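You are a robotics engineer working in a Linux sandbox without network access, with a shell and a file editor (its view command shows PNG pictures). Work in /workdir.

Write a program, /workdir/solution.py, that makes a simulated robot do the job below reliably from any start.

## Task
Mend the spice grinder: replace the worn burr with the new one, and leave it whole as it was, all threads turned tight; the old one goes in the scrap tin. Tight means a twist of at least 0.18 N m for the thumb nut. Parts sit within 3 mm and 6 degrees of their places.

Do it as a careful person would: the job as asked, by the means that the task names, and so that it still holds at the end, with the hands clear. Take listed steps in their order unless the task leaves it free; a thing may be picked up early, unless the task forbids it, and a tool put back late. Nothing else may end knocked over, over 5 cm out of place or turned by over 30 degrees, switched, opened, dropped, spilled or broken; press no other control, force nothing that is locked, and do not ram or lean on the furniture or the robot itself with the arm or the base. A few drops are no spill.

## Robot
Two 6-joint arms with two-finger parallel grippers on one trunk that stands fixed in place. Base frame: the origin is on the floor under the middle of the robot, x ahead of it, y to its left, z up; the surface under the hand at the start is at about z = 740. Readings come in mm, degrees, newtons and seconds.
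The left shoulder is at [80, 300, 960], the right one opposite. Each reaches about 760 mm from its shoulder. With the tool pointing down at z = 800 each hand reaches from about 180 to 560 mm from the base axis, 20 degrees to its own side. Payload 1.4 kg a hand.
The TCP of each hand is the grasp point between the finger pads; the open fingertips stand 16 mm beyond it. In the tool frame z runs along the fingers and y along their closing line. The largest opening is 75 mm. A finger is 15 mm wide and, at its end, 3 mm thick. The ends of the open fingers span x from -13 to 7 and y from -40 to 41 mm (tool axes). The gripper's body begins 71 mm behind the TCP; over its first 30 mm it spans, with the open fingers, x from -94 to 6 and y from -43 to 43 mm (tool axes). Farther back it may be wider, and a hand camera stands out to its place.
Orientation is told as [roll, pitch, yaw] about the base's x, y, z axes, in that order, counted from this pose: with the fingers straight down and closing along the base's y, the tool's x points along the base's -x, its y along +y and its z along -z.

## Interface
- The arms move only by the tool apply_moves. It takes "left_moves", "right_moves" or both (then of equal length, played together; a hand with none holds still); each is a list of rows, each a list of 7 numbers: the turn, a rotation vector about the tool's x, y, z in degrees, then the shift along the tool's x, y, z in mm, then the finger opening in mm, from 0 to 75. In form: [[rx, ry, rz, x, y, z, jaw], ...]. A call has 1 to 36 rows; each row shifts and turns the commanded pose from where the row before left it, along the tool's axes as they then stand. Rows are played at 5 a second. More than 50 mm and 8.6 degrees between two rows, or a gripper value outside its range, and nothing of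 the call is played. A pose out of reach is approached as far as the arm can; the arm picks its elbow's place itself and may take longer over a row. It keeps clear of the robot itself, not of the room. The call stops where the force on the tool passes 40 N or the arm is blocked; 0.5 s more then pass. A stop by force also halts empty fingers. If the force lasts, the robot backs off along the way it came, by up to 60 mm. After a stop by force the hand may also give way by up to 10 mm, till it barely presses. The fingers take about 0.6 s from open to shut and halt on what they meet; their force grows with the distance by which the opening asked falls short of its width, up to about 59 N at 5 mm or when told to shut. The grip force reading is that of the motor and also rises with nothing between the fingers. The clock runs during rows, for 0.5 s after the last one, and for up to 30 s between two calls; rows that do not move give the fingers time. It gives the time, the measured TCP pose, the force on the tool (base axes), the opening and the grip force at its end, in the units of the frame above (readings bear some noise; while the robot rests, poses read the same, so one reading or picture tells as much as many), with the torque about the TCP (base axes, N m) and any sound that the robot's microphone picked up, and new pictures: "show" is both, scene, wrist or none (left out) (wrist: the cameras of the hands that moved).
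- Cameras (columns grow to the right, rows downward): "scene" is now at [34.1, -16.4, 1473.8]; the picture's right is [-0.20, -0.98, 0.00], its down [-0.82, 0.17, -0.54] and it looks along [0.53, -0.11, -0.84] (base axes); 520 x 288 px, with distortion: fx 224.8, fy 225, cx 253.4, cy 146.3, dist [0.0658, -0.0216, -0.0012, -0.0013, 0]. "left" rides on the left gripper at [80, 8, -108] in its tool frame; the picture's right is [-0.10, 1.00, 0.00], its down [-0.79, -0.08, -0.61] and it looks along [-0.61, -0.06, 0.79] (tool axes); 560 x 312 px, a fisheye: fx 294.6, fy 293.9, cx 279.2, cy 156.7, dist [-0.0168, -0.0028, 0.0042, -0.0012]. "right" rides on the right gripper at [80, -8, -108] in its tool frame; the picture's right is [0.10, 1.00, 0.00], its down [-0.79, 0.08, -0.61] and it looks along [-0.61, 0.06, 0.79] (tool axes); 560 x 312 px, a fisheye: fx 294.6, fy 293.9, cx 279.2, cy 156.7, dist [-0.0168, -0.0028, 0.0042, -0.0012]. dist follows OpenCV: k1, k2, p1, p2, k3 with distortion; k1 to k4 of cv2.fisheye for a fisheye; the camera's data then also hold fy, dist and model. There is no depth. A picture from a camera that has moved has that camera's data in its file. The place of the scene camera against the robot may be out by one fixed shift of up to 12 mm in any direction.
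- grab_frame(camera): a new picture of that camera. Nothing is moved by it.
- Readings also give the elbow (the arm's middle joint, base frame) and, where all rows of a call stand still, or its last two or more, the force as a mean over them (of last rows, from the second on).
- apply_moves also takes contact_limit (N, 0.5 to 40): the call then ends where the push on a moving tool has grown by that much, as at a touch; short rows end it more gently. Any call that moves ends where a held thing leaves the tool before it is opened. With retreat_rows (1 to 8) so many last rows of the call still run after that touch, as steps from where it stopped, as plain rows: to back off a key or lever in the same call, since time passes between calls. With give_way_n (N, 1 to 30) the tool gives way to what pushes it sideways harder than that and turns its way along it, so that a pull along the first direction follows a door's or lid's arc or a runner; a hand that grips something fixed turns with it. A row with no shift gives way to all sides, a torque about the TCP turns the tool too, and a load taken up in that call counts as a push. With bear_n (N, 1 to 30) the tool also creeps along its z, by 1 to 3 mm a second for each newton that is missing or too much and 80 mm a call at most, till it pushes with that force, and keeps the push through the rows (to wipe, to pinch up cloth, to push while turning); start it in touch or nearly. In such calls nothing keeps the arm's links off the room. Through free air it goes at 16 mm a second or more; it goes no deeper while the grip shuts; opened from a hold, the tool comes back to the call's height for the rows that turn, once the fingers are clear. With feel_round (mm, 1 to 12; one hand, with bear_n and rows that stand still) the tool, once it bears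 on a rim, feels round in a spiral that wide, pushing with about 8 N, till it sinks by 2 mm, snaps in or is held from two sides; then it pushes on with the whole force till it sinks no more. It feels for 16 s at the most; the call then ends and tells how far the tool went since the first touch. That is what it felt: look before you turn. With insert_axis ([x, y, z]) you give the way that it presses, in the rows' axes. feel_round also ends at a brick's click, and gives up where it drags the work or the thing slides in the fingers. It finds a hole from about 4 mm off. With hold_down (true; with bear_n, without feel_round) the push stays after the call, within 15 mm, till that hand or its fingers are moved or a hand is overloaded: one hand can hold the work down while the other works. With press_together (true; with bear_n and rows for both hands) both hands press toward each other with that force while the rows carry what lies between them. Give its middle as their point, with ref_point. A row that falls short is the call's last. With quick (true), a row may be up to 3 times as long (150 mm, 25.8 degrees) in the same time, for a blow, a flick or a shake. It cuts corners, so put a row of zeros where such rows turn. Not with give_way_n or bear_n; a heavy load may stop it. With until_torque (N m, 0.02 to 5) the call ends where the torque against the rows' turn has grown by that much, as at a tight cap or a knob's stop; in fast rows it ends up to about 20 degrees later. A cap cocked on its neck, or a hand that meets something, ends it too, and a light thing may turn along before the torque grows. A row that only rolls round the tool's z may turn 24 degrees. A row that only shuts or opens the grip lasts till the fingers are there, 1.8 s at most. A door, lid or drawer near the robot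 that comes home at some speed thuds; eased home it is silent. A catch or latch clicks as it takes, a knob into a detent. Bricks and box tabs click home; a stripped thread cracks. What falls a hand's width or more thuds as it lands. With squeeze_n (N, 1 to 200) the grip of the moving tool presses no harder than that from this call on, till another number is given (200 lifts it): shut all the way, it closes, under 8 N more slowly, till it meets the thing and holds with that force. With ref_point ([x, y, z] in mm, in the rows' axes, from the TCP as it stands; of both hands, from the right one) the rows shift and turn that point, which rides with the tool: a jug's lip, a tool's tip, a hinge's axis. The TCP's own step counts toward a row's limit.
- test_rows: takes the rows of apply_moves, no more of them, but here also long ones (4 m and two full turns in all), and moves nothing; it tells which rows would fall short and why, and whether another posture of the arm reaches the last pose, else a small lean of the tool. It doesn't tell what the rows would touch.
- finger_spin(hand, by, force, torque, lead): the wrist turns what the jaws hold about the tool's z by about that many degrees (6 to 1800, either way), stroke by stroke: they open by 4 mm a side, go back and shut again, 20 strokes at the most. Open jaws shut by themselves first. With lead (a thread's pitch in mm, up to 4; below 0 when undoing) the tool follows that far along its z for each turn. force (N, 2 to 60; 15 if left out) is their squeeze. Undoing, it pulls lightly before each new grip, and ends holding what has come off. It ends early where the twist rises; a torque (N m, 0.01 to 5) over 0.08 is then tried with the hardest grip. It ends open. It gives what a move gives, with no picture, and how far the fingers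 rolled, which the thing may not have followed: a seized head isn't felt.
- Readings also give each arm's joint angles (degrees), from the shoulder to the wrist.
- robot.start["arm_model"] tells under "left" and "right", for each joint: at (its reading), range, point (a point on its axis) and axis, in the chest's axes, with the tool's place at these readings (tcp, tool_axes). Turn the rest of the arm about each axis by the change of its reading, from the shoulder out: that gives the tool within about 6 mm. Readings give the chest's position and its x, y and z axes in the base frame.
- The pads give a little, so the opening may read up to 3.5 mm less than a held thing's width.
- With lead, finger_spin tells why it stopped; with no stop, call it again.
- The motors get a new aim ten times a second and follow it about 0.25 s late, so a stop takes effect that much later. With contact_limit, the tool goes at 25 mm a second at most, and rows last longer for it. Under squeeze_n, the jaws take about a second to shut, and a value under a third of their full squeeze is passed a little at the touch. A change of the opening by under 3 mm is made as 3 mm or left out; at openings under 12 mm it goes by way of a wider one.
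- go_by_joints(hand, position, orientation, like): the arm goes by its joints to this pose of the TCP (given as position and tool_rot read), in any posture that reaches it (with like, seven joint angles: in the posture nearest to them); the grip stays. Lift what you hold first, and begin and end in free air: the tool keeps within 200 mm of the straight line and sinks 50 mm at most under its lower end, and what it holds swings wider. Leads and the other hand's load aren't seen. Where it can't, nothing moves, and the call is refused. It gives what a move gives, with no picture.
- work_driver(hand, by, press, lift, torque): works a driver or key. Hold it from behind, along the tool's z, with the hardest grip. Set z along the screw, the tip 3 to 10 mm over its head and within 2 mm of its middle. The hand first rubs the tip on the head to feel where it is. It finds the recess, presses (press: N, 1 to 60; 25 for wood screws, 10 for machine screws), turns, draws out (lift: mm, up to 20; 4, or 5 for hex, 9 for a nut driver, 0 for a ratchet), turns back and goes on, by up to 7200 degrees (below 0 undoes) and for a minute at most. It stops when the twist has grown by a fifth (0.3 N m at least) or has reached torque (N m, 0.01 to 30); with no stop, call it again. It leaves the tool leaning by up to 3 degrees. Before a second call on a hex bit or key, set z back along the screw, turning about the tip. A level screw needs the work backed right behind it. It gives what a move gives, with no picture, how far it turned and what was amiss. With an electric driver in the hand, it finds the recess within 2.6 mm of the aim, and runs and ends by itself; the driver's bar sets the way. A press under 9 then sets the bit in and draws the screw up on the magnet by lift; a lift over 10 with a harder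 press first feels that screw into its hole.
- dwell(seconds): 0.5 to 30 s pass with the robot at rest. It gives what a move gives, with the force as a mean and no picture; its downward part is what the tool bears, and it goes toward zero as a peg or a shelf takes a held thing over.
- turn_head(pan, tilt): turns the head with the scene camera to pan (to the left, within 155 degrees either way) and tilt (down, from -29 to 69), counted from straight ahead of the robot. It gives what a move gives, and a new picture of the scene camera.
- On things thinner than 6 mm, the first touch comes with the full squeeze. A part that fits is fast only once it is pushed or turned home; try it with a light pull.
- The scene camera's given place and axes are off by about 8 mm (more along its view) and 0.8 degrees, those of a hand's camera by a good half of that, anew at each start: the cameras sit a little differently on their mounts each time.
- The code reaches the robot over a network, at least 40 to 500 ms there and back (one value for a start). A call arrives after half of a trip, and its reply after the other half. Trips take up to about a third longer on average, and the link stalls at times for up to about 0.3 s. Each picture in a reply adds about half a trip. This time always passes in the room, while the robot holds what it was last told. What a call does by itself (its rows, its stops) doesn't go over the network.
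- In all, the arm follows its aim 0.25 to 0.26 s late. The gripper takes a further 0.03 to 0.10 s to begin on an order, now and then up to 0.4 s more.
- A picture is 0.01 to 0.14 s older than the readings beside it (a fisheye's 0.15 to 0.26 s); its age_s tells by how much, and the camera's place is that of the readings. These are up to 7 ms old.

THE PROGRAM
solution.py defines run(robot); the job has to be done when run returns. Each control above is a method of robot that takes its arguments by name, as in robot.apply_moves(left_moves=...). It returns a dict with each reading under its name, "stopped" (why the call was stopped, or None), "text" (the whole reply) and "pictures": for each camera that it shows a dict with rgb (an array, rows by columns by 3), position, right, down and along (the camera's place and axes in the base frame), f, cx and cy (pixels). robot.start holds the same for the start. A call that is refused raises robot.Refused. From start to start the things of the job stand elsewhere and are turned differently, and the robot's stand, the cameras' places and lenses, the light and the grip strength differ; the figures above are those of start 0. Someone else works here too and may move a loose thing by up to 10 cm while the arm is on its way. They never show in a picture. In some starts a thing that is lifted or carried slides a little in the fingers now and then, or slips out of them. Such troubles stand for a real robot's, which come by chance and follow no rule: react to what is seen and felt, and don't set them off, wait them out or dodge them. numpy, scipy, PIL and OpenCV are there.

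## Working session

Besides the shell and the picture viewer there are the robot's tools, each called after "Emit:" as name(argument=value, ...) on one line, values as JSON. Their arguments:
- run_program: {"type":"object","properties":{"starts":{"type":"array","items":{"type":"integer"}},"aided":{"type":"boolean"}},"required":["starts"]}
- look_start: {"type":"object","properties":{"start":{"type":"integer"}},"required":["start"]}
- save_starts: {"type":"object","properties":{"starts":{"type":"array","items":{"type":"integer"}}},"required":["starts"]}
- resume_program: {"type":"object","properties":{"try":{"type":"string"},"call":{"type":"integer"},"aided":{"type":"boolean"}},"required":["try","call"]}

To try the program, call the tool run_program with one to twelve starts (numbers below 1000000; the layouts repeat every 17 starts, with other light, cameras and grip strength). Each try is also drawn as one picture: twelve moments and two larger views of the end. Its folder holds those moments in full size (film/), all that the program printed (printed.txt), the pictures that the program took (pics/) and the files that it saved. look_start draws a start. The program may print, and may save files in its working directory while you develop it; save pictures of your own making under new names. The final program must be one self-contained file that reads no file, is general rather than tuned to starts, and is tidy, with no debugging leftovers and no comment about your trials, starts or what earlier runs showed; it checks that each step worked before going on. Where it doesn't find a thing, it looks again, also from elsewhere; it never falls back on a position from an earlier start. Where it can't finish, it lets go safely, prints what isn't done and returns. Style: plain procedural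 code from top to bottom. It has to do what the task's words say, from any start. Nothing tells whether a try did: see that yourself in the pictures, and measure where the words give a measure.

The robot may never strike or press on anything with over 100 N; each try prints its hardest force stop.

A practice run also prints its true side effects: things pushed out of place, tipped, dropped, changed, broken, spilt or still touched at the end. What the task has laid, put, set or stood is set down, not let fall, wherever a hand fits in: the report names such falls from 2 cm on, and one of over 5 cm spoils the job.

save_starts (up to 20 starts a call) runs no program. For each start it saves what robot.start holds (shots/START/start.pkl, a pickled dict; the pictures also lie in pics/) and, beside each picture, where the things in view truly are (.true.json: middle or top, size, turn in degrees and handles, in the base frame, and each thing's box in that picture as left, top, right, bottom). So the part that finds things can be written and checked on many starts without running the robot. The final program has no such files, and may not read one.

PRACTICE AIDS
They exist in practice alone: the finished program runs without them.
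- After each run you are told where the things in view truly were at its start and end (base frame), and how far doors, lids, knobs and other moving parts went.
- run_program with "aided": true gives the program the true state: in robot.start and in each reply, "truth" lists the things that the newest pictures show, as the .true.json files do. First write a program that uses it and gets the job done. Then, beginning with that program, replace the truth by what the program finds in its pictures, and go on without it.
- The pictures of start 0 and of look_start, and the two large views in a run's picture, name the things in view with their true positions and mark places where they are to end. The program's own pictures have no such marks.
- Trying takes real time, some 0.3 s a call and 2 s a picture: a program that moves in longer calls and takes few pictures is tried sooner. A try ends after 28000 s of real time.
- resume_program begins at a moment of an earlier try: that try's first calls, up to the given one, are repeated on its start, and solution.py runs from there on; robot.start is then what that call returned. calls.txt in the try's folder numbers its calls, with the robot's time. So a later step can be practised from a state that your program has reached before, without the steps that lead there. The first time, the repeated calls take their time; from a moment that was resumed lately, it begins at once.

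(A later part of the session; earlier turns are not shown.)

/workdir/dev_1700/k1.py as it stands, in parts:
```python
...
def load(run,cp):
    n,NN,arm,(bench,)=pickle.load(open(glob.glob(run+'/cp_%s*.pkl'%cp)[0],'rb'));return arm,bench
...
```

```bash
cd /workdir; sed -n '/^def screw_on/,/^def straighten/p' builds/b023.py; awk 'NR>1{printf "%s:%.1f%s ", $1, $2-p, (substr($4,1,1)=="g"?"G":"")} {p=$2} END{print ""}' runs/023_start92/calls.txt | cut -d' ' -f440-651
```

```text
def screw_on(arm, bench, name):
    """Runs the nut down its thread and turns it tight, in small steps once the twist rises above that of free turning."""
    detour = [(park, "crank"), (park, "hopper"), (put_on, "hopper"), (put_on, "crank")] * bench.nut_in_hopper
    if not all(persist(arm, bench, *step) for step in detour) or "crank" not in bench.fitted:
        raise Trouble("the nut could not be got out of the hopper")
    if name not in bench.fitted:
        put_on(arm, bench, name)
    last, first = stroke_range(arm, bench)
    height, heights, idle, squeeze = reach_nut(arm, bench, first), [], [], 28
    while len(heights) < 5 or height < heights[-5] - 0.5 or (height < 1 and squeeze < 55 and len(heights) < 40):
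        place, height = grip_nut(arm, bench, first, height, squeeze)
        heights.append(height)
        tool, left, net, firm = nut_pose(place, first), first - last, 0, 0
        while left > 3:
            step = min(left, 90 if height > 1.2 else 20 if net < 0.07 else 7)
            tool = swing(arm, tool, place[:3, 3], -step, -THREAD_PITCH * step / 360, rest=2, free=False)
            left -= step
            if height > 1.2:
                idle.append(twist(arm, place[:3, 3]))
            net = twist(arm, place[:3, 3]) - (np.median(idle) if idle else 0.1)
            firm = firm + 1 if net > TIGHT and height < 1.2 else 0
            if firm == 2 or (firm and net > TIGHT + 0.08):
                let_go(arm)
                move(arm, raised(tool, 35), 8)
                return
        squeeze += 8 * (net > 0.12 and left < 4 and height < 0.3)
        let_go(arm)
        swing(arm, tool, place[:3, 3], first - last, rest=4)
    if height > 1:
        unscrew(arm, bench)
    raise Trouble("the nut does not turn tight")


def straighten(arm, bench, name):
441:1.9 442:2.0 443:0.1G 444:7.4 445:0.1G 446:2.2 447:1.6 448:0.1G 449:1.6 450:1.2 451:1.8 452:3.6 453:2.4 454:1.2 455:5.4 456:0.1G 457:1.6 458:1.2 459:1.1 460:1.7 461:3.6 462:2.4 463:1.6 464:5.4 465:0.1G 466:1.6 467:1.4 468:3.6 469:2.5 470:1.6 471:5.4 472:0.1G 473:1.5 474:1.6 475:3.6 476:2.4 477:1.2 478:5.4 479:0.1G 480:1.6 481:1.2 482:1.2 483:1.2 484:1.2 485:1.2 486:1.6 487:3.6 488:2.4 489:1.0 490:5.4 491:0.1G 492:1.6 493:1.6 494:3.6 495:2.4 496:1.6 497:5.4 498:0.1G 499:2.0 500:4.1 501:2.4 502:1.2 503:5.4 504:0.1G 505:2.0 506:3.6 507:2.4 508:1.2 509:5.4 510:0.1G 511:2.0 512:3.7 513:2.4 514:1.2 515:5.4 516:0.0G 517:1.7 518:1.2 519:1.6 520:3.5 521:2.5 522:1.6 523:5.4 524:0.1G 525:1.6 526:1.2 527:1.6 528:3.5 529:2.5 530:1.6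 531:5.4 532:0.0G 533:2.0 534:1.6 535:1.6 536:1.6 537:1.6 538:1.6 539:1.2 540:1.6 541:1.4 542:1.7 543:5.4 544:0.1G 545:1.6 546:1.6 547:1.6 548:1.6 549:1.6 550:1.7 551:1.6 552:1.6 553:1.6 554:1.2 555:5.4 556:0.1G 557:2.0 558:1.6 559:1.6 560:1.6 561:1.6 562:1.6 563:1.6 564:1.6 565:1.6 566:5.4 567:0.1G 568:1.8 569:1.6 570:1.5 571:1.6 572:1.6 573:1.6 574:1.6 575:1.6 576:1.7 577:5.4 578:0.1G 579:1.6 580:1.2 581:1.2 582:1.2 583:1.2 584:1.6 585:1.6 586:1.2 587:1.2 588:1.2 589:1.2 590:1.2 591:1.2 592:1.6 593:1.6 594:1.2 595:1.6 596:4.9 597:0.0G 598:2.2 599:1.6 600:0.1G 601:1.6 602:1.2 603:1.2 604:2.0 605:2.1 606:1.2 607:1.2 608:1.2 609:1.2 610:1.2 611:1.4 612:1.2 613:1.6 614:4.1 615:0.1G 616:2.9 617:1.8 618:0.1G 619:2.0 620:1.2 621:1.2 622:1.8 623:2.2 624:1.2 625:1.6 626:2.2 627:3.4 628:0.1G 629:2.4 630:1.6 631:1.2 632:2.8 633:1.5 634:0.1G 635:1.8 636:0.1G 637:1.8 638:0.1G 639:1.8 640:0.0G 641:1.8 642:0.1G 643:1.8 644:0.1G 645:1.8 646:0.1G 647:1.5 648:1.2 649:2.2 650:0.3G 651:3.3 
```

```bash
cd /workdir; grep -l "not where" runs/0*/log.txt; cat dev/see.py
```

```text
runs/015_start14/log.txt
runs/015_start6/log.txt
runs/017_start30/log.txt
runs/018_start39/log.txt
runs/018_start40/log.txt
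runs/018_start44/log.txt
runs/018_start47/log.txt
runs/019_start61/log.txt
runs/020_start68/log.txt
runs/020_start70/log.txt
runs/021_start76/log.txt
runs/021_start77/log.txt
runs/021_start80/log.txt
from way import *
from scipy.optimize import least_squares


def look(arm):
    """A view from the hand's camera: the picture, the camera's true pose, and what hides part of it."""
    pic = arm.robot.grab_frame(camera=arm.hand)["pictures"][arm.hand]
    tool = tool_pose(arm)
    view = pic, tool @ arm.eye, [(gripper(arm.width), tool)] + ([(SHAPE[arm.held], tool @ arm.grip)] if arm.held else [])
    dbg.keep(arm, view)
    return view


def behind(view, others):
    """The view with more things that may hide what is looked for."""
    return view[0], view[1], view[2] + others


def look_from(arm, bench, goals):
    """A view from the first of these poses that is free, as a list that is empty where none is."""
    for goal in goals:
        if promising(arm, goal, 3) and is_free(arm, bench, [goal], 15):
            travel(arm, bench, goal)
            return [look(arm)]
    return []


def overview(arm, bench, radius, angles, pitches=(0, 8, 16, 30), heights=(1010, 980)):
    """Views of the table from high above."""
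    return [view for angle in angles
            for view in look_from(arm, bench, [tool_at(polar(arm, radius, angle, z), pitch, angle)
                                               for pitch in pitches for z in heights])]


def close_views(arm, bench, p):
    """Views of a point from near by, from the left, the right and the front."""
    stances = ((22, 45, 70), (35, 70, 60), (45, 95, 55), (-12, -5, 65), (22, 70, 130), (-28, -25, 55), (40, 130, 130))
    return [view for side in (-40, 40, 0)
            for view in look_from(arm, bench, [facing(arm, p, pitch, share * side, back, height)
                                               for pitch, back, height in stances for share in (1, 0.6)])]


def find_camera_mount(arm):
    """Finds how the hand's camera truly sits from where the fingers show in its pictures."""
    nominal, T, spread = arm.eye, np.eye(4), doubt([6, 4, 7], 0.3)
    for arm.jaw, fit in ((75, search), (20, refine), (48, refine)):
        play(arm, [], 4)
        T, share, spread = fit(gripper(arm.width), T, spread, [(look(arm)[0], nominal, [])], nominal[:3, 3])
        log("mount", arm.width, round(share, 2), gap(inv(T) @ nominal, nominal))
    if share < 0.4:
        raise Trouble("the fingers cannot be made out")
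    arm.eye, arm.jaw = inv(T) @ nominal, 75


def fit_arm(arm, sightings, grinder):
    """Fits the errors of the arm's readings and the grinder's place to where the camera saw the grinder."""
    home = backward(arm.hand, tool_at(polar(arm, 320, 0, 880), 0, 0))

    def unpack(x):
        arm.offset = x[:6]
        arm.shift = forward(arm.hand, home)[:3, 3] - forward(arm.hand, home + x[:6])[:3, 3] + x[6:9]
        return frame([x[9], x[10], TABLE], turn("z", x[11]))

    def misses(x):
        place, out = unpack(x), [x[:9] / [0.7, 1, 1, 4, 3, 3, 3, 3, 8]]
        for q, seen, weight in sightings:
            tool = tool_pose(arm, q)
            step = gap(place, tool @ seen)
            step[:3] += np.cross(np.radians(step[3:]), tool[:3, 3] - place[:3, 3])
            out.append(weight @ step)
        return np.concatenate(out)

    start = np.concatenate([arm.offset, np.zeros(3), grinder[:2, 3], [yaw_of(grinder)]])
    fit = least_squares(misses, start, loss="soft_l1", f_scale=2)
    dbg.CTX["fit"] = (fit.x, np.abs(fit.fun[9:]).reshape(-1, 6).max(1))
    return unpack(fit.x)


SURVEY = [(25, 0, 60, 250), (30, -45, 30, 225), (30, 45, 30, 225), (15, 0, 20, 235), (45, 0, 70, 200),
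          (45, 35, 115, 110), (30, 0, 130, 90), (45, -35, 115, 110), (25, -35, 130, 100)]


def survey(arm, bench):
    """Looks at the grinder from several sides to learn its place and the errors of the arm's readings."""
    shape, sightings, misses = grinder_shape(bench, ["crank"]), [], 0
    for stance in SURVEY:
        for view in look_from(arm, bench, [facing(arm, bench.grinder[:3, 3], *stance)]):
            tool = tool_pose(arm)
            seen, share, spread = search(shape, bench.grinder, doubt(4, 1.5) if sightings else doubt(12, 3.5), [view], tool[:3, 3])
            dbg.draw(view, [(shape, seen)], "survey %.2f" % share)
            log("survey", stance, round(share, 2), gap(seen, bench.grinder))
            if share < 0.48:
                misses += 1
                continue
            if not sightings and "crank" in bench.fitted:
                seen = max(quarter_turns(seen), key=lambda G: edge_count(seated("crank"), G, behind(view, [(shape, seen)])))
                bench.grinder = on_table(seen)
            sightings.append((arm.q, inv(tool) @ seen, np.linalg.cholesky(inv(spread + doubt(0.5, 0.15))).T))
            bench.grinder = fit_arm(arm, sightings, bench.grinder)
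        if misses > 1:
            return False
    log("arm", *dbg.CTX.get("fit", ()))
    return len(sightings) > 2


def quarter_turns(T):
    return [T @ frame(R=turn("z", angle)) for angle in (0, 90, 180, 270)]


def edge_count(shape, T, view):
    """How many points of the shape's outline lie on edges near that pose."""
    return refine(shape, T, doubt(1, 1.5), [view])[1] * len(visible(shape, T, view))


def on_table(T):
    return frame([T[0, 3], T[1, 3], TABLE], turn("z", yaw_of(T)))


def middle(name, T):
    points = apply(T, corners(SHAPE[name]))
    return (points.min(0) + points.max(0)) / 2


def behind_grinder(bench, p):
    """Whether a place is as far back as the leaflet stands, with its misleading pictures of the parts."""
    return bench.grinder is not None and p[0] > bench.grinder[0, 3] + 95


def recognise(bench, name, views, near=None, ruled_out=()):
    """Looks for a thing in the views, near a point or all over the table. Gives its pose and how well it fits."""
    shape = grinder_shape(bench) if name == "grinder" else SHAPE[name]
    views = [behind(view, things(bench, [name])) for view in views]
    maps = [likeness(view, colours_of(shape)) for view in views]
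    spots = [p for p in likely_spots(shape, views, maps) if all(apart(p, other) > 30 for other in ruled_out)] if views else []
    if near is None:
        spots = [p for p in spots if not behind_grinder(bench, p)][:4] + [p for p in spots if behind_grinder(bench, p)][:2]
    else:
        spots = [p for p in spots if apart(p, near) < 60][:2] + [np.array([near[0], near[1], TABLE])]
    if name in SEAT:
        spots += [p + [0, 0, FLOOR[under]] for p in spots for under in FLOOR
                  if under in bench.places and apart(p, bench.places[under][:3, 3]) < 95]
        ledges = [(40, 72)] + [(12, 102)] * (name == "nut" and bench.fitted[-1:] == ["ring"])
        tops = apply(bench.grinder, [(0, 0, SEAT[name])] + [(x, y, z) for r, z in ledges for x in (-r, r) for y in (-r, r)])
        spots += [p for p in tops if near is None or apart(p, near) < 70]
    T, fit = best_pose(shape, resting_turns(name), spots, views, maps, doubt([4, 4, 2], [3, 3, 8]))
    dbg.draws(views, shape, T, "%s %.2f" % (name, fit))
    log("  recognise", name, round(fit, 2), T[:3, 3], T[:3, 2], round(yaw_of(T)))
    return (T if name in SEAT else on_table(T)), fit


def find_grinder(arm, bench):
    """Finds the grinder, and with it the errors of the arm's readings."""
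    before = bench.grinder
    for radius, angles in ((280, (-12, 12, 32)), (250, (-30, 0, 22, 45)), (340, (40, 20, 0, -20))):
        views = overview(arm, bench, radius, angles)
        T, fit = max((recognise(bench, "grinder", [view]) for view in views), key=lambda found: found[1], default=(None, 0))
        if fit > 0.45:
            bench.grinder = T if before is None else min(quarter_turns(T), key=lambda G: abs(gap(G, before)[5]))
            if survey(arm, bench):
                return
    raise Trouble("the grinder is not to be found")


def seat_pose(grinder, name):
    return upright(grinder @ frame([0, 0, SEAT[name]]))


def note(bench, name, T):
    """Keeps where a thing was seen: in its seat on the grinder, or loose."""
    off = gap(T, seat_pose(bench.grinder, name)) if name in SEAT else np.full(6, np.inf)
    if np.linalg.norm(off[:2]) < 9 and -4 < off[2] < (14 if name == "nut" else 3) and (name == "nut" or tilt_of(T) < 9):
        bench.fitted.append(name)
    else:
        bench.places[name] = T


def waist_edge(T, view):
    """Above zero where the ring's narrow waist shows through its mouth at this pose, below zero where it fails to."""
    T = refine(SHAPE["ring"], T, doubt(2.5, 1), [view])[0]
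    eye = apply(inv(T), view[1][:3, 3])
    circles = np.array([corners(SHAPE["ring"][-1:]) * [k, k, 1] for k in np.linspace(0.8, 1.2, 9)])
    at_mouth = circles + (eye - circles) * (8.3 / (eye[2] - 21.5) if eye[2] > 21.5 else 21.5 / (21.5 - eye[2]))
    circles = circles[:, (np.hypot(at_mouth[..., 0], at_mouth[..., 1]) < 16.8).all(0)]
    if circles.shape[1] < 8:
        return 0.0
    across = sample(tones(view[0], 0.6), pixels_of(view, apply(T, circles)))
    return edge_strength(across[:-4], across[4:]).mean(1).max() - 0.67


def dark_bore(T, view):
    """How much darker than its rim the place of the bore shows in the upper face of a nut that stands so."""
    T = search(SHAPE["nut"], T, doubt([4, 4, 3], 1), [view], None, 1500, 3)[0]
    circles = np.array([[turn("z", angle) @ [radius, 0, 17 * (T[2, 2] > 0)] for angle in range(0, 360, 30)]
                        for radius in (1.2, 5.6)])
    bore, rim = np.log(sample(tones(view[0], 0.6), pixels_of(view, apply(T, circles)))[..., 0] + 10)
    return np.percentile(rim, 25) - bore.mean()


def way_up(name, T, views, sign):
    """For a part with much the same outline either way up: the one of its two poses that a sign speaks for."""
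    both = T, T @ frame([0, 0, corners(SHAPE[name])[:, 2].max()], turn("x", 180))
    log("  way up", np.array([[sign(P, view) for view in views] for P in both]).round(2).tolist())
    return max(both, key=lambda P: sum(sign(P, view) for view in views))


def look_for(arm, bench, name, views):
    """Goes close to the places where a thing seems to show in views from above. Tells whether it was at one of them."""
    ruled_out = []
    for _ in range(3):
        T, fit = recognise(bench, name, views, None, ruled_out)
        ruled_out.append(middle(name, T))
        if fit > (0.56 if behind_grinder(bench, ruled_out[-1]) else 0.25):
            bench.places[name] = T
            near = close_views(arm, bench, ruled_out[-1])
            del bench.places[name]
            T, fit = recognise(bench, name, near, ruled_out[-1])
            if fit > 0.45:
                note(bench, name, way_up(name, T, near, dark_bore) if name == "nut" and abs(T[2, 2]) > 0.7 else T)
                if name == "ring" and name in bench.places:
                    bench.places[name] = way_up(name, T, near, waist_edge)
                return True
    return False


def find_lost(arm, bench):
    """Looks for all things whose place is not known. A nut that shows nowhere is taken to lie in the hopper."""
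    if "grinder" in bench.lost:
        find_grinder(arm, bench)
        bench.lost.remove("grinder")
    table_edge = 275, (-22, 0, 22), (-14, -10, -6), (945,)
    for sweep in ((310, (40, 15, -10, -32)), (250, (-40, -15, 10, 35)), (350, (48, 28, 5, -20, -42)), table_edge):
        views = overview(arm, bench, *sweep) if bench.lost else []
        for name in list(bench.lost):
            if look_for(arm, bench, name, views):
                bench.lost.remove(name)
    if bench.lost == ["nut"] and bench.pourings < 4:
        bench.lost, bench.nut_in_hopper = [], True
    if bench.lost:
        raise Trouble("not to be found: " + ", ".join(bench.lost))


def fit_or_search(shape, T, near, far, views, pivot=None):
    """Fits a pose close to the belief, or farther from it where that matches clearly better."""
    close = refine(shape, T, near, views, pivot)
    wide = search(shape, T, far, views, pivot, 2000, 3)
    return (wide if wide[1] > 1.1 * close[1] + 0.04 else close)[:2]


def see_grinder(arm, bench, view):
    """Where the grinder shows in this view, if it is in sight. Its crank and nut have play, and only count as hiding it."""
    loose = [name for name in ("crank", "nut") if name in bench.fitted]
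    view = behind(view, [(seated(name), bench.grinder) for name in loose] + things(bench, ["grinder"]))
    shape = grinder_shape(bench, loose)
    log("  marks", (visible(shape, bench.grinder, view)[:, 9] > 0).sum())
    if (visible(shape, bench.grinder, view)[:, 9] > 0).sum() < 12:
        return bench.grinder
    T, share = fit_or_search(shape, bench.grinder, doubt(1.5, 0.4), doubt(4, 1.2), [view], tool_pose(arm)[:3, 3])
    dbg.draw(view, [(shape, T)] + view[2][1:2], "grinder %.2f" % share)
    log("  grinder", view[0]["n"], round(share, 2), gap(T, bench.grinder))
    if share < 0.35 or apart(T[:3, 3], bench.grinder[:3, 3]) > 8:
        raise Trouble("the grinder is not where it was", "grinder")
    return T


def see_on_shaft(arm, bench, name, height=0):
    """Sees a part that is on the shaft about that high over its seat. Gives the seat, and how the part lies against it."""
    pic, camera, hiding = look(arm)
    view, fitted = (pic, camera, hiding[:1]), [part for part in bench.fitted if part != name]
    rest = SimpleNamespace(grinder=bench.grinder, places=bench.places, fitted=fitted)
    rest.grinder = see_grinder(arm, rest, behind(view, [(seated(name), raised(bench.grinder, height))]))
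    seat, view = rest.grinder @ frame([0, 0, SEAT[name]]), behind(view, things(rest))
    near, far = doubt([0.5, 0.5, 1], [1.5, 1.5, 2]), doubt([0.7, 0.7, 5], [2, 2, 4])
    T, share = fit_or_search(SHAPE[name], raised(seat, height), near, far, [view])
    dbg.draw(view, [(SHAPE[name], T)], "%s %.2f" % (name, share))
    log("  on shaft", name, round(share, 2), gap(T, seat))
    if share < 0.33 or gap(T, seat)[2] < -3:
        raise Trouble("the %s is not on the shaft" % name, name)
    return upright(seat), gap(T, seat)


def see_part(bench, name, view, least):
    """Fits a loose thing to a view and keeps its pose. At least that share of its outline has to show."""
    view = behind(view, things(bench, [name]))
    T, share = fit_or_search(SHAPE[name], bench.places[name], doubt(1.5, [0.7, 0.7, 2]), doubt([5, 5, 2], [1.5, 1.5, 5]), [view])
    dbg.draw(view, [(SHAPE[name], T)], "%s %.2f" % (name, share))
    log("  part", name, view[0]["n"], round(share, 2), gap(T, bench.places[name]))
    if share < least:
        raise Trouble("the %s is not where it was" % name, name)
    bench.places[name] = T
    return T


def spoke_turn(view, T):
    """By how many degrees the hopper's three spokes show turned from where they belong at its pose T, if that is clear."""
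    angle, radius = np.meshgrid(np.radians(np.arange(360) + 28.5), np.arange(14, 31, 2.0), indexing="ij")
    points = np.stack([radius * np.cos(angle), radius * np.sin(angle), np.full(angle.shape, 48.3)], -1)
    light = np.log(sample(tones(view[0], 0.6), pixels_of(view, apply(T, points)))[..., 0] + 10)
    ridge = np.minimum(light - np.roll(light, 7, 0), light - np.roll(light, -7, 0)).clip(0, 0.25)
    eye, points = apply(inv(T), view[1][:3, 3]), points.reshape(-1, 3)
    at_rim = points + (eye - points) * 7.6 / max(eye[2] - 48.3, 1)
    shown = (np.hypot(*at_rim[:, :2].T) < 40) & ~hidden(points, eye, SHAPE["hopper"][2:3])
    shown &= ~hidden(apply(T, points), view[1][:3, 3], view[2][0][0])
    votes = (ridge * shown.reshape(ridge.shape)).reshape(3, 120, -1).sum((0, 2))
    votes = sum(np.roll(votes, k) for k in range(-2, 3)) / 5
    rival = np.roll(votes, -votes.argmax())[15:-15].max()
    log("  spokes", votes.argmax() - 60, round(votes.max(), 2), round(rival, 2))
    return votes.argmax() - 60 if votes.max() > max(1.0, 1.4 * rival) and abs(votes.argmax() - 60) > 4 else 0


def see_grip(arm, view):
    """Updates how the held part lies in the fingers."""
    shape, own = SHAPE[arm.held], (view[0], arm.eye, [(gripper(arm.width), np.eye(4))])
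    T, share = fit_or_search(shape, arm.grip, doubt([0.8, 0.6, 0.8], 0.6), doubt([4, 1, 4], [1.5, 6, 1.5]), [own], PAD)
    if share < 0.35:
        T, share, _ = search(shape, arm.grip, doubt([8, 1, 8], [3, 20, 3]), [own], PAD)
    dbg.draw(own, [(shape, T)], "grip %.2f" % share)
    log("  grip", view[0]["n"], round(share, 2), gap(T, arm.grip), "w", arm.width)
    if share > 0.3:
        arm.grip = T @ frame(R=turn("z", spoke_turn(own, T))) if arm.held == "hopper" else T
```

```bash
cd /workdir; for r in 015_start14 015_start6 018_start39 018_start40 018_start44 018_start47 020_start70 021_start80; do echo "== $r"; grep "TROUBLE" runs/$r/log.txt | cut -c1-120 | head -4; done; python3 - <<'E'
import pickle,glob,numpy as np
for r in '015_start14 015_start6 018_start39 018_start40 018_start44 018_start47 020_start70 021_start80'.split():
    last={}
    for f in sorted(glob.glob('/workdir/runs/%s/v*.pkl'%r)):
        try: v=pickle.load(open(f,'rb'))
        except Exception as e: continue
        for x in v.get('truth') or []:
            if 'centre' not in x: continue
            n=x['name'];c=np.array(x['centre'])
            if n in last and last[n][0][2]<790 and c[2]<790 and np.linalg.norm(c[:2]-last[n][0][:2])>15:
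                print(r,n,last[n][0],last[n][1],'->',c,x['yaw'],'t',last[n][2],v['t'])
            last[n]=(c,x['yaw'],v['t'])
E
```

```text
== 015_start14
TROUBLE 644.7 ('the ring is not where it was', 'ring')
TROUBLE 765.8 ('the hopper does not come up',)
TROUBLE 910.2 ('the fingers missed the nut', 'nut')
TROUBLE 962.1 ('not to be found: nut',)
== 015_start6
TROUBLE 503.9 ('the fingers missed the worn burr', 'worn burr')
TROUBLE 583.8 ('the arm was stopped (stopped in row 7 (right hand): the force on the tool passed its limit at 40 N (the 
TROUBLE 597.0 ('the new burr is not where it was', 'new burr')
== 018_start39
TROUBLE 656.0 ('the ring is not where it was', 'ring')
TROUBLE 917.5 ('the nut is not on the shaft', 'nut')
TROUBLE 993.7 ('not to be found: nut',)
TROUBLE 1087.1 ('not to be found: nut',)
== 018_start40
TROUBLE 770.3 ('the crank is not where it was', 'crank')
TROUBLE 1202.8 ('the crank stays askew',)
== 018_start44
TROUBLE 410.4 ('the arm was stopped (stopped in row 29 (right hand): the held thing left the tool; the commanded pose is
TROUBLE 850.5 ('the nut is not where it was', 'nut')
== 018_start47
TROUBLE 773.2 ('the ring does not go down the shaft',)
TROUBLE 776.1 ('there is no clear way for the hand',)
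TROUBLE 800.9 ('the grinder is not where it was', 'grinder')
== 020_start70
TROUBLE 428.0 ('the arm was stopped (mischief)',)
TROUBLE 704.2 ('the arm was stopped (mischief)',)
TROUBLE 915.0 ('the grinder is not where it was', 'grinder')
TROUBLE 1002.0 ('the grinder is not to be found',)
== 021_start80
TROUBLE 575.6 ('the arm was stopped (mischief)',)
TROUBLE 1013.9 ('the crank is not where it was', 'crank')
015_start14 grinding ring [ 351. -109.  755.] -111.0 -> [ 293. -118.  755.] -111.0 t 638.3 644.7
015_start6 grinder crank [358.  45. 777.] -36.0 -> [373.  42. 758.] -37.0 t 393.8 403.3
015_start6 new burr [ 487. -508.  788.] -105.0 -> [506. -89. 786.] -104.0 t 665.8 673.8
015_start6 new burr [513. -88. 782.] -106.0 -> [369.  91. 768.] -78.0 t 704.1 710.6
018_start39 grinding ring [355. -41. 755.] -85.0 -> [319.   0. 755.] -84.0 t 649.3 656.0
018_start40 grinder crank [373.  42. 758.] -37.0 -> [404.  -1. 758.] -40.0 t 763.4 770.3
018_start44 grinder crank [355. -48. 789.] -44.0 -> [373. -45. 782.] -46.0 t 483.5 485.8
018_start44 thumb nut [407.  68. 749.] -153.0 -> [496.  61. 749.] -140.0 t 841.8 850.5
020_start70 thumb nut [490. -46. 783.] -89.0 -> [503. -61. 773.] -90.0 t 484.3 486.5
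020_start70 grinder crank [349. -90. 787.] -59.0 -> [423.  30. 770.] -42.0 t 1408.3 1414.5
021_start80 grinder crank [354. 103. 775.] -32.0 -> [371. 100. 758.] -34.0 t 521.2 533.7
021_start80 grinder crank [371. 100. 758.] -34.0 -> [456. 103. 758.] -24.0 t 867.7 876.2
```

```bash
cd /workdir; for r in runs/02[01]_start*; do echo -n "$(basename $r): "; grep -h "spokes" $r/log.txt | awk '{ if ($3>1.0 && $3>1.4*$4) printf "%s ", $2; else printf "(%s) ", $2}'; echo; done; cat dev/parts.py | head -120; cat dev/build.py
```

```text
020_start64: 3 2 1 3 3 
020_start65: 2 2 2 -3 -3 -3 
020_start66: -1 0 -1 -3 -3 
020_start67: 
020_start68: 3 3 
020_start69: 0 2 0 -53 -3 -3 -2 
020_start70: 0 2 3 2 9 0 (-1) 
020_start71: 3 4 4 12 0 0 1 
020_start72: -1 2 -3 (-60) (-60) 28 -1 -1 -3 -3 
020_start73: 3 3 3 4 4 
020_start74: 0 1 -5 -2 -2 
020_start75: -1 2 1 -1 -1 -1 -1 1 
021_start76: 0 2 34 -1 -1 -1 1 -2 -3 -3 -2 -3 -4 -3 -3 -3 -3 -4 
021_start77: 1 2 2 2 2 2 -51 -1 
021_start78: 0 0 -1 1 2 1 
021_start79: 
021_start80: (0) -59 0 -1 -2 -2 
021_start81: 
021_start82: 0 -1 -6 2 2 
021_start83: -1 0 0 -1 -1 
021_start84: -1 -1 -2 -4 -4 -4 -4 
021_start85: 3 3 2 2 3 3 3 3 
021_start86: -1 0 1 1 1 1 
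021_start87: 3 15 1 0 2 
from arm import *

TABLE = 740.0
SEAT = {"worn burr": 72.0, "new burr": 72.0, "ring": 72.0, "hopper": 78.0, "crank": 152.0, "nut": 166.0}
SHAFT_TOP = 176.0
PAD = np.array([1.0, 0.0, 11.0])


def finger(side, slider):
    tip = [(7.1, 0, 16), (7.1, 2.8, 16), (-5.5, 0, 16.3), (-5.5, 2, 16.3)]
    middle = [(7.1, 0, -9.7), (7.1, 7, -9.7), (-24.1, 0, -9.7), (-24.1, 2, -9.7)]
    root = [(7.1, 0, -51.4), (7.1, 23.9, -51.4), (-51, 0, -51.4), (-51, 2, -51.4)]
    mount = [(x, y, z) for x in (7.2, -60) for y in (0, 25) for z in (-51, -72)]
    pieces = [(tip + middle, DARK), (middle + root, DARK), (mount, None)]
    if slider:
        pieces.append(([(x, y, z) for x in (7, -20) for y in (-34.7, 20.6) for z in (-62.6, -75)], DARK))
    return [solid(np.array(points) * [1, side, 1], colour, False) for points, colour in pieces]


FINGERS = {1: finger(1, False), -1: finger(-1, True)}
PALM = [block((-94, -45, -130), (6, 45, -71.5), None), block((-62, -45, -72), (-22, 45, -61), None)]
WRIST_AND_CAMERA = [block((-90, -45, -260), (2, 45, -130), None), block((62, -30, -150), (108, 14, -112), None)]


def shifted(piece, by):
    planes = piece["planes"].copy()
    planes[:, 3] -= planes[:, :3] @ by
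    return dict(piece, planes=planes, **{key: piece[key] + by for key in ("a", "b", "middle", "faces")})


def gripper(width):
    return PALM + [shifted(piece, np.array([0, side * width / 2, 0])) for side in FINGERS for piece in FINGERS[side]]


def hole(radius, z):
    """The mouth of a bore in the top of a part at that height, or in its underside at zero."""
    return lathe([(radius, z - 0.2), (radius, z + 0.05)] if z else [(radius, -0.05), (radius, 0.2)], BORE, creases=False)


def burr(colour):
    return [lathe([(16.6, 0), (16.6, 10), (9.4, 23.7)], colour, creases=False), hole(5.9, 23.7), hole(5.9, 0)]


SQUARE = [(a * half, b * half, z) for half, z in ((3.9, 151.7), (3.9, 163), (2.75, 165.5)) for a in (-1, 1) for b in (-1, 1)]
BASE = [block((-62, -62, 2.4), (62, 62, 14.4), GREEN, 4),
        block((-49.6, -49.6, 13.4), (49.6, 49.6, 64.4), OTHER, creases=False),
        block((-55.3, -55.3, 63.4), (55.3, 55.3, 72), GREEN, 4.1),
        lathe([(26.9, 72), (26.9, 77.5)], GREEN, creases=False),
        block((-8, -75, 15), (8, -50, 45), None),
        lathe([(5.45, 72), (5.45, 151.7)], STEEL, creases=False, sides=24),
        solid(np.array(SQUARE), STEEL, False),
        lathe([(2.7, 164.5), (2.7, SHAFT_TOP)], STEEL, creases=False, sides=24)]
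BASE += [lathe([(3.8, 72), (3.5, 73)], BRASS, (x, y), False, 16) for x in (-42.5, 42.5) for y in (-42.5, 42.5)]
SHAPE = {
    "nut": [lathe([(7.6, 0), (7.6, 6)], BRASS, creases=False), lathe([(12.8, 5), (12.8, 17)], BRASS),
            hole(3.3, 17), hole(3.3, 0)],
    "crank": [block((-10.8, -10.8, 0), (10.8, 10.8, 14.1), GREEN),
              block((5, -5.9, 0.2), (75.8, 5.9, 5.8), GREEN, 1.5),
              lathe([(6, 5.8), (10.8, 22), (11.5, 27), (11.2, 32), (9.5, 34.8), (6.5, 36)], None, (68.5, 0), False, 24)],
    "hopper": [lathe([(26.85, -0.5), (26.85, 25.8)], BRASS, creases=False),
               lathe([(26.85, 25.8), (45, 55.9)], BRASS),
               lathe([(9.6, 42), (9.6, 74.1)], BRASS), hole(41.7, 55.9)],
    "ring": [lathe([(22.8, 0), (22.8, 28.5)], OTHER, creases=False),
             lathe([(22.8, 28.5), (21.7, 29.8)], STEEL, creases=False), hole(18.1, 29.8), hole(18.1, 0),
             lathe([(13, 21), (13, 22)], None)],
    "worn burr": burr(DARK),
    "new burr": burr(WHITE),
    "tin": [block((-53, -43, 0), (53, 43, 4), RED)]
           + [block((x - 1.2, -43, 0), (x + 1.2, 43, 28), RED) for x in (-53.8, 53.8)]
           + [block((-53, y - 1.2, 0), (53, y + 1.2, 28), RED) for y in (-43.8, 43.8)],
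    "board": [block((-50, -55, 0), (50, 55, 10), PALE)]}

FLOOR = {"board": 10.0, "tin": 4.0}
# The tilts at which a round part can lie on a table, and the same for the crank as turns about its x and y.
RESTS = {"nut": (0, 90, 180), "ring": (0, 90), "hopper": (0, 72, 153), "crank": (0, 90, 180),
         "worn burr": (0, 118, 90, 180, 28), "new burr": (0, 118, 90, 180, 28)}
CRANK_RESTS = ((0, 0), (90, 0), (-90, 0), (180, -15))


def raised(T, by):
    return frame([0, 0, by]) @ T


def seated(name):
    return [shifted(piece, np.array([0, 0, SEAT[name]])) for piece in SHAPE[name]]


def corners(solids):
    return np.unique(np.vstack([s["faces"].reshape(-1, 3) for s in solids]), axis=0)


def skin(solids, spacing=12):
    """Points spread over the faces of the solids, with all their corners."""
    count = int(100 / spacing)
    shares = np.array([(i, j, count - i - j) for i in range(count + 1) for j in range(count + 1 - i)]) / count
    points = (shares @ np.vstack([s["faces"] for s in solids])).reshape(-1, 3)
    return np.vstack([corners(solids), points[np.unique((points / spacing).round(), axis=0, return_index=True)[1]]])


def clearance(points, things):
    """About how far the points stay from the things, each a list of solids with its pose."""
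    least = 100.0
    for solids, T in things:
        local = apply(inv(T), points)
        for s in solids:
            near = local[np.linalg.norm(local - s["middle"], axis=1) < s["radius"] + least]
            if len(near):
                least = min(least, (near @ s["planes"][:, :3].T + s["planes"][:, 3]).max(1).min())
    return least
"""Joins the modules into the one-file program."""
import re,sys,ast
ORDER=[('vis','Seeing: camera models, convex solids and fitting their outlines to edges'),('arm','Moving the arm'),('parts','The shapes of the hand and of the things'),
       ('find','Finding things by their colours'),('way','Clear ways for the hand'),('see','Looking at the grinder and its parts'),('hand','Taking parts and setting them down'),('job','The job')]
imports=[];body=[]
for name,title in ORDER:
    lines=[]
    for l in open('/workdir/dev/%s.py'%name).read().split('\n'):
        t=l.strip()
        if re.match(r'(from \S+ )?import ',l):
            if l.split()[1] not in [n for n,_ in ORDER]+['dbg']: imports.append(l)
        elif not t.startswith(('dbg.','log(','robot = dbg.')): lines.append(l)
    body.append('# %s\n\n%s\n'%((' '+title+' ').center(110,'-'),'\n'.join(lines).strip('\n')))
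text='\n\n'.join(body)
text=text.replace('''    work(arm, bench, list(STEPS))


def work(arm, bench, steps):
''','''    steps = list(STEPS)
''')
std=sorted(i for i in imports if i.split()[1] in('types','functools','itertools'));other=sorted((i for i in imports if i not in std),key=lambda i:(i.startswith('from'),i))
head=open('/workdir/dev/head.txt').read()
text=head+'\n'+'\n'.join(std)+'\n\n'+'\n'.join(other)+'\n\n'+text
ast.parse(text);assert 'dbg' not in text and ' log(' not in text
open(sys.argv[1] if len(sys.argv)>1 else '/workdir/solution.py','w').write(text)
print(len(text.split('\n')),'lines')
```

```bash
cd /workdir; for r in runs/021_start8[2-7] runs/020_start7[0-4]; do echo "== $r"; grep -h " screw \| pulled " $r/log.txt | tail -n 14 | awk '/screw/{a=b;b=c;c=$0} /pulled/{p[n++]=$0} END{print a;print b;print c; if(n){print p[0]; print p[n-1]}}' | sed -e 's/ F .* T / T /' -e 's/base.*| *crank/crank/' | cut -c1-200; done
```

```text
== runs/021_start82
1106.0 screw 14 left 3 net 0.15 w 24.6 27.8 T [-0.13, 0.29, 0.23]  base [494, -136, 828] y-121 t0 | nut [499, -139, 914] y-125 t0
1116.7 screw 15 left 130 net 0.26 w 24.6 33.8 T [0.02, -0.22, 0.37]  base [494, -136, 828] y-121 t0 | nut [499, -139, 914] y-146 t0
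1118.0 screw 15 left 123 net 0.34 w 24.6 34.0 T [0.04, -0.11, 0.45]  base [494, -136, 828] y-121 t0 | nut [499, -139, 914] y-152 t0
1135.7 pulled 4 w 21.8 12.2 T [0.03, 0.01, -0.21]  crank [479, -167, 910] y-125 t0
1146.2 pulled 21 w 21.8 12.0 T [0.06, 0.04, -0.11]  crank [481, -168, 910] y-122 t0
== runs/021_start83
1188.7 screw 17 left 69 net -0.00 w 24.7 26.0 T [-0.06, 0.04, 0.15]  base [522, -272, 828] y-91 t0 | nut [528, -272, 914] y-132 t0
1190.8 screw 17 left 49 net 0.28 w 24.5 25.4 T [0.08, -0.04, 0.4]  base [522, -272, 828] y-91 t0 | nut [528, -272, 914] y-145 t0
1192.3 screw 17 left 42 net 0.32 w 24.5 25.5 T [0.06, -0.02, 0.44]  base [522, -272, 828] y-91 t0 | nut [528, -272, 914] y-151 t0
== runs/021_start84
1293.2 screw 14 left 106 net 0.22 w 24.5 24.2 T [-0.02, 0.02, 0.34]  base [479, -189, 828] y-127 t0 | nut [484, -193, 914] y-152 t0
1295.0 screw 14 left 99 net 0.26 w 24.5 24.0 T [0.01, 0.07, 0.38]  base [479, -189, 828] y-127 t0 | nut [484, -193, 914] y-157 t0
1296.8 screw 14 left 92 net 0.31 w 24.5 24.0 T [0.01, 0.06, 0.43]  base [479, -189, 828] y-127 t0 | nut [484, -193, 914] y-163 t0
== runs/021_start85
1182.4 screw 14 left 126 net 0.24 w 24.8 26.3 T [-0.01, 0.06, 0.34]  base [418, -255, 828] y-116 t0 | nut [424, -258, 914] y-142 t0
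1184.1 screw 14 left 119 net 0.25 w 24.8 26.7 T [0.02, 0.02, 0.35]  base [418, -255, 828] y-116 t0 | nut [424, -258, 914] y-148 t0
1185.9 screw 14 left 112 net 0.26 w 24.4 26.7 T [0.01, 0.0, 0.36]  base [418, -255, 828] y-116 t0 | nut [424, -258, 914] y-153 t0
== runs/021_start86
1210.5 screw 14 left 55 net 0.19 w 24.8 24.8 T [0.04, -0.01, 0.27]  base [470, -157, 828] y-82 t0 | nut [476, -156, 914] y-17 t0
1212.0 screw 14 left 48 net 0.25 w 24.7 25.1 T [0.09, 0.01, 0.33]  base [470, -157, 828] y-82 t0 | nut [476, -156, 914] y-24 t0
1213.3 screw 14 left 41 net 0.29 w 24.7 24.5 T [0.07, -0.04, 0.36]  base [470, -157, 828] y-82 t0 | nut [476, -156, 914] y-30 t0
== runs/021_start87
1477.4 screw 16 left 100 net 0.23 w 24.5 25.4 T [-0.09, -0.05, 0.35]  base [537, -260, 828] y-121 t0 | nut [542, -263, 914] y22 t0
1479.0 screw 16 left 93 net 0.28 w 24.5 25.3 T [0.03, 0.0, 0.4]  base [537, -260, 828] y-121 t0 | nut [542, -263, 914] y16 t0
1480.6 screw 16 left 86 net 0.27 w 24.5 25.6 T [-0.09, -0.04, 0.39]  base [537, -260, 828] y-121 t0 | nut [542, -263, 914] y10 t0
1496.5 pulled 4 w 22.0 12.0 T [0.01, -0.02, -0.17]  crank [522, -291, 910] y-126 t0
1509.3 pulled 18 w 22.0 11.8 T [0.01, 0.0, -0.15]  crank [524, -292, 910] y-123 t0
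== runs/020_start70
1857.0 screw 16 left 99 net 0.03 w 24.8 23.7 T [0.01, -0.02, 0.14]  base [537, -260, 828] y-121 t0 | nut [542, -263, 914] y-137 t0
1858.7 screw 16 left 79 net 0.27 w 24.6 25.8 T [-0.03, 0.06, 0.39]  base [537, -260, 828] y-121 t0 | nut [542, -263, 914] y-147 t0
1860.0 screw 16 left 72 net 0.31 w 24.4 25.7 T [-0.01, 0.07, 0.43]  base [537, -260, 828] y-121 t0 | nut [542, -263, 914] y-153 t0
== runs/020_start71
1849.0 screw 14 left 3 net 0.14 w 24.7 26.5 T [0.02, 0.21, 0.23] ['stops so far: 1, the hardest at 40 N'] base [522, -191, 828] y-111 t0 | nut [528, -193, 914] y-102 t0
1860.5 screw 15 left 130 net 0.24 w 24.7 25.7 T [0.0, -0.09, 0.36] ['stops so far: 1, the hardest at 40 N'] base [522, -191, 828] y-111 t0 | nut [528, -193, 914] y-123 t0
1862.1 screw 15 left 123 net 0.29 w 24.7 26.2 T [0.02, -0.06, 0.41] ['stops so far: 1, the hardest at 40 N'] base [522, -191, 828] y-111 t0 | nut [528, -193, 914] y-130 t0
== runs/020_start72
1383.1 screw 14 left 3 net 0.17 w 24.7 24.2 T [0.07, 0.23, 0.25]  base [490, -269, 828] y-91 t0 | nut [496, -269, 914] y-81 t0
1394.3 screw 15 left 130 net 0.26 w 24.7 31.1 T [-0.02, -0.18, 0.36]  base [490, -269, 828] y-91 t0 | nut [496, -269, 914] y-102 t0
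1395.9 screw 15 left 123 net 0.28 w 24.7 31.3 T [-0.02, -0.15, 0.38]  base [490, -269, 828] y-91 t0 | nut [496, -269, 914] y-109 t0
== runs/020_start73
1236.9 screw 14 left 48 net 0.18 w 24.6 25.7 T [-0.02, 0.04, 0.28]  base [474, -164, 828] y-109 t0 | nut [480, -166, 914] y-55 t0
1238.2 screw 14 left 41 net 0.25 w 24.6 25.6 T [0.01, 0.0, 0.35]  base [474, -164, 828] y-109 t0 | nut [480, -166, 914] y-60 t0
1239.5 screw 14 left 34 net 0.28 w 24.6 26.3 T [0.06, 0.06, 0.38]  base [474, -164, 828] y-109 t0 | nut [480, -166, 914] y-66 t0
1254.3 pulled 3 w 21.8 15.9 T [-0.04, -0.06, -0.23]  crank [467, -198, 910] y-112 t0
1258.5 pulled 7 w 21.8 16.2 T [0.0, -0.04, -0.19]  crank [467, -198, 910] y-111 t0
== runs/020_start74
1270.4 screw 13 left 110 net 0.18 w 24.6 24.3 T [-0.09, -0.06, 0.28]  base [453, -232, 828] y-95 t0 | nut [460, -233, 914] y-157 t0
1272.4 screw 13 left 103 net 0.28 w 24.8 24.2 T [-0.12, -0.01, 0.38]  base [453, -232, 828] y-95 t0 | nut [460, -233, 914] y-163 t0
1274.4 screw 13 left 96 net 0.25 w 24.8 23.9 T [-0.09, -0.04, 0.36]  base [453, -232, 828] y-95 t0 | nut [460, -233, 914] y-170 t0
```

```bash
cd /workdir; python3 - <<'E'
import pickle,glob,numpy as np
for r in sorted(glob.glob('/workdir/runs/0[12][0189]_start*')):
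    try: L=open(r+'/log.txt').read()
    except Exception: continue
    if ' pulled ' not in L: continue
    out=[]
    for f in sorted(glob.glob(r+'/v*.pkl'))[-16:]:
        v=pickle.load(open(f,'rb'))
        T={x['name']:x['yaw'] for x in v.get('truth') or [] if 'centre' in x}
        if v['ctx'].get('step','').startswith('11'): out.append((T.get('grinder crank'),T.get('thumb nut')))
    print(r.split('/')[-1],[ '%s/%s'%tuple('%.0f'%a if a is not None else '-' for a in o) for o in out])
E
```

```text
020_start65 ['-126/-62', '-126/-62', '-125/-61', '-125/-61', '-125/-61', '-124/-60', '-123/-60', '-123/-59']
020_start73 ['-112/-66', '-112/-66', '-112/-66', '-111/-65', '-111/-65']
021_start78 ['-145/163', '-144/164', '-144/164', '-144/164', '-143/165', '-143/165']
021_start82 ['-125/-153', '-125/-152', '-125/-152', '-124/-152', '-124/-152', '-123/-151', '-123/-151', '-122/-150']
021_start87 ['-126/10', '-126/10', '-125/10', '-125/10', '-124/11', '-124/11', '-123/12', '-123/12']
```

```bash
cd /workdir; cat dev/m1.py; cat dev/ed.py; cat dev/head.txt; cat dev/fin.py | head -40
```

```text
"""Practice only: lets chosen parts fall, to test the recovery."""
import os,job,hand,way
from job import *
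S=int(os.getcwd().split('start')[-1].split('_')[0])
PLAN={76:[('nut','10','hopper')],77:[('nut','01','hopper')],78:[('nut','01'),('nut','10')],79:[('nut','01'),('nut','10')],80:[('hopper','03')],81:[('ring','04'),('crank','02')]}
TODO={c[:2]:c[2:] for c in PLAN.get(S,[])}
rng=np.random.default_rng(S)
plain=way.travel
def naughty(arm,bench,goal):
    key=(arm.held,dbg.CTX.get('step','')[:2])
    if key in TODO:
        where=TODO.pop(key);early=key[1]>'05'
        base=tool_pose(arm) if early else goal
        if key[1]=='05': base=parking(arm,bench,'new burr')
        for k in range(200):
            if where:
                G=seat_pose(bench.grinder,'nut');a=yaw_of(G)+rng.uniform(120,240)
                p=G[:3,3]+turn('z',a)@[29,0,rng.uniform(0,10)+k*.15]
                T=frame(p,turn('z',bearing(arm,p)-yaw_of(tool_pose(arm))+rng.uniform(-40,40))@tool_pose(arm)[:3,:3])
                T=frame(p-apply(T,arm.grip[:3,3]))@T
                if is_free(arm,bench,[T],5): break
            else:
                T=moved(base,np.array([*rng.normal(size=2)*12,rng.uniform(0,8) if key[0]=='new burr' else rng.uniform(80,140) if key[0]=='nut' else rng.uniform(10,50),*rng.normal(size=2)*22,0]),base[:3,3])
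                if is_free(arm,bench,[T],15): break
        plain(arm,bench,T)
        log('MISCHIEF',key,T[:3,3],'part tilt',tilt_of(T@arm.grip),k)
        arm.jaw=min(75,arm.span+12);play(arm,[],4);arm.jaw=0;play(arm,[],3)
        dbg.state(arm,'dropped')
        raise Trouble('the arm was stopped (mischief)')
    return plain(arm,bench,goal)
hand.travel=job.travel=naughty
def sub(f,a,b,n=1):
    s=open(f).read();assert s.count(a)>=1,(f,a);assert n==0 or s.count(a)==n,(f,a,s.count(a));open(f,'w').write(s.replace(a,b))
"""Mends the spice grinder with the right hand: takes it apart, swaps the burr and puts it together again.

All places come from the hand's camera, by fitting the known shapes of the things to the edges in its pictures.
Poses are 4 x 4 matrices in the base frame, in mm; angles are in degrees. "arm" holds what is known about the arm
and its load, "bench" what is known about the things on the table.
"""
import sys,glob,pickle,numpy as np
for run in sorted(glob.glob('/workdir/runs/%s_start*'%sys.argv[1])):
    first,last={},{}
    for f in sorted(glob.glob(run+'/v*.pkl')):
        for x in pickle.load(open(f,'rb'))['truth'] or []:
            if 'centre' in x: first.setdefault(x['name'],x);last[x['name']]=x
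    if not last: continue
    b0,b1=first['spice grinder base'] if 'spice grinder base' in first else [v for k,v in first.items() if 'base' in k][0],[v for k,v in last.items() if 'base' in k][0]
    s='%s base moved %.0f yaw %+.0f'%(run[-11:],np.linalg.norm(np.subtract(b0['centre'],b1['centre'])),b1['yaw']-b0['yaw'])
    for k,x in last.items():
        if any(w in k for w in('hopper','crank','ring','nut')):
            s+=' | %s d%s y%+.0f t%d'%(k.split()[-1],np.subtract(np.subtract(x['centre'],b1['centre']),np.subtract(first[k]['centre'],b0['centre'])).astype(int),(x['yaw']-b1['yaw']+180)%360-180,x['tilt'])
    print(s)
```

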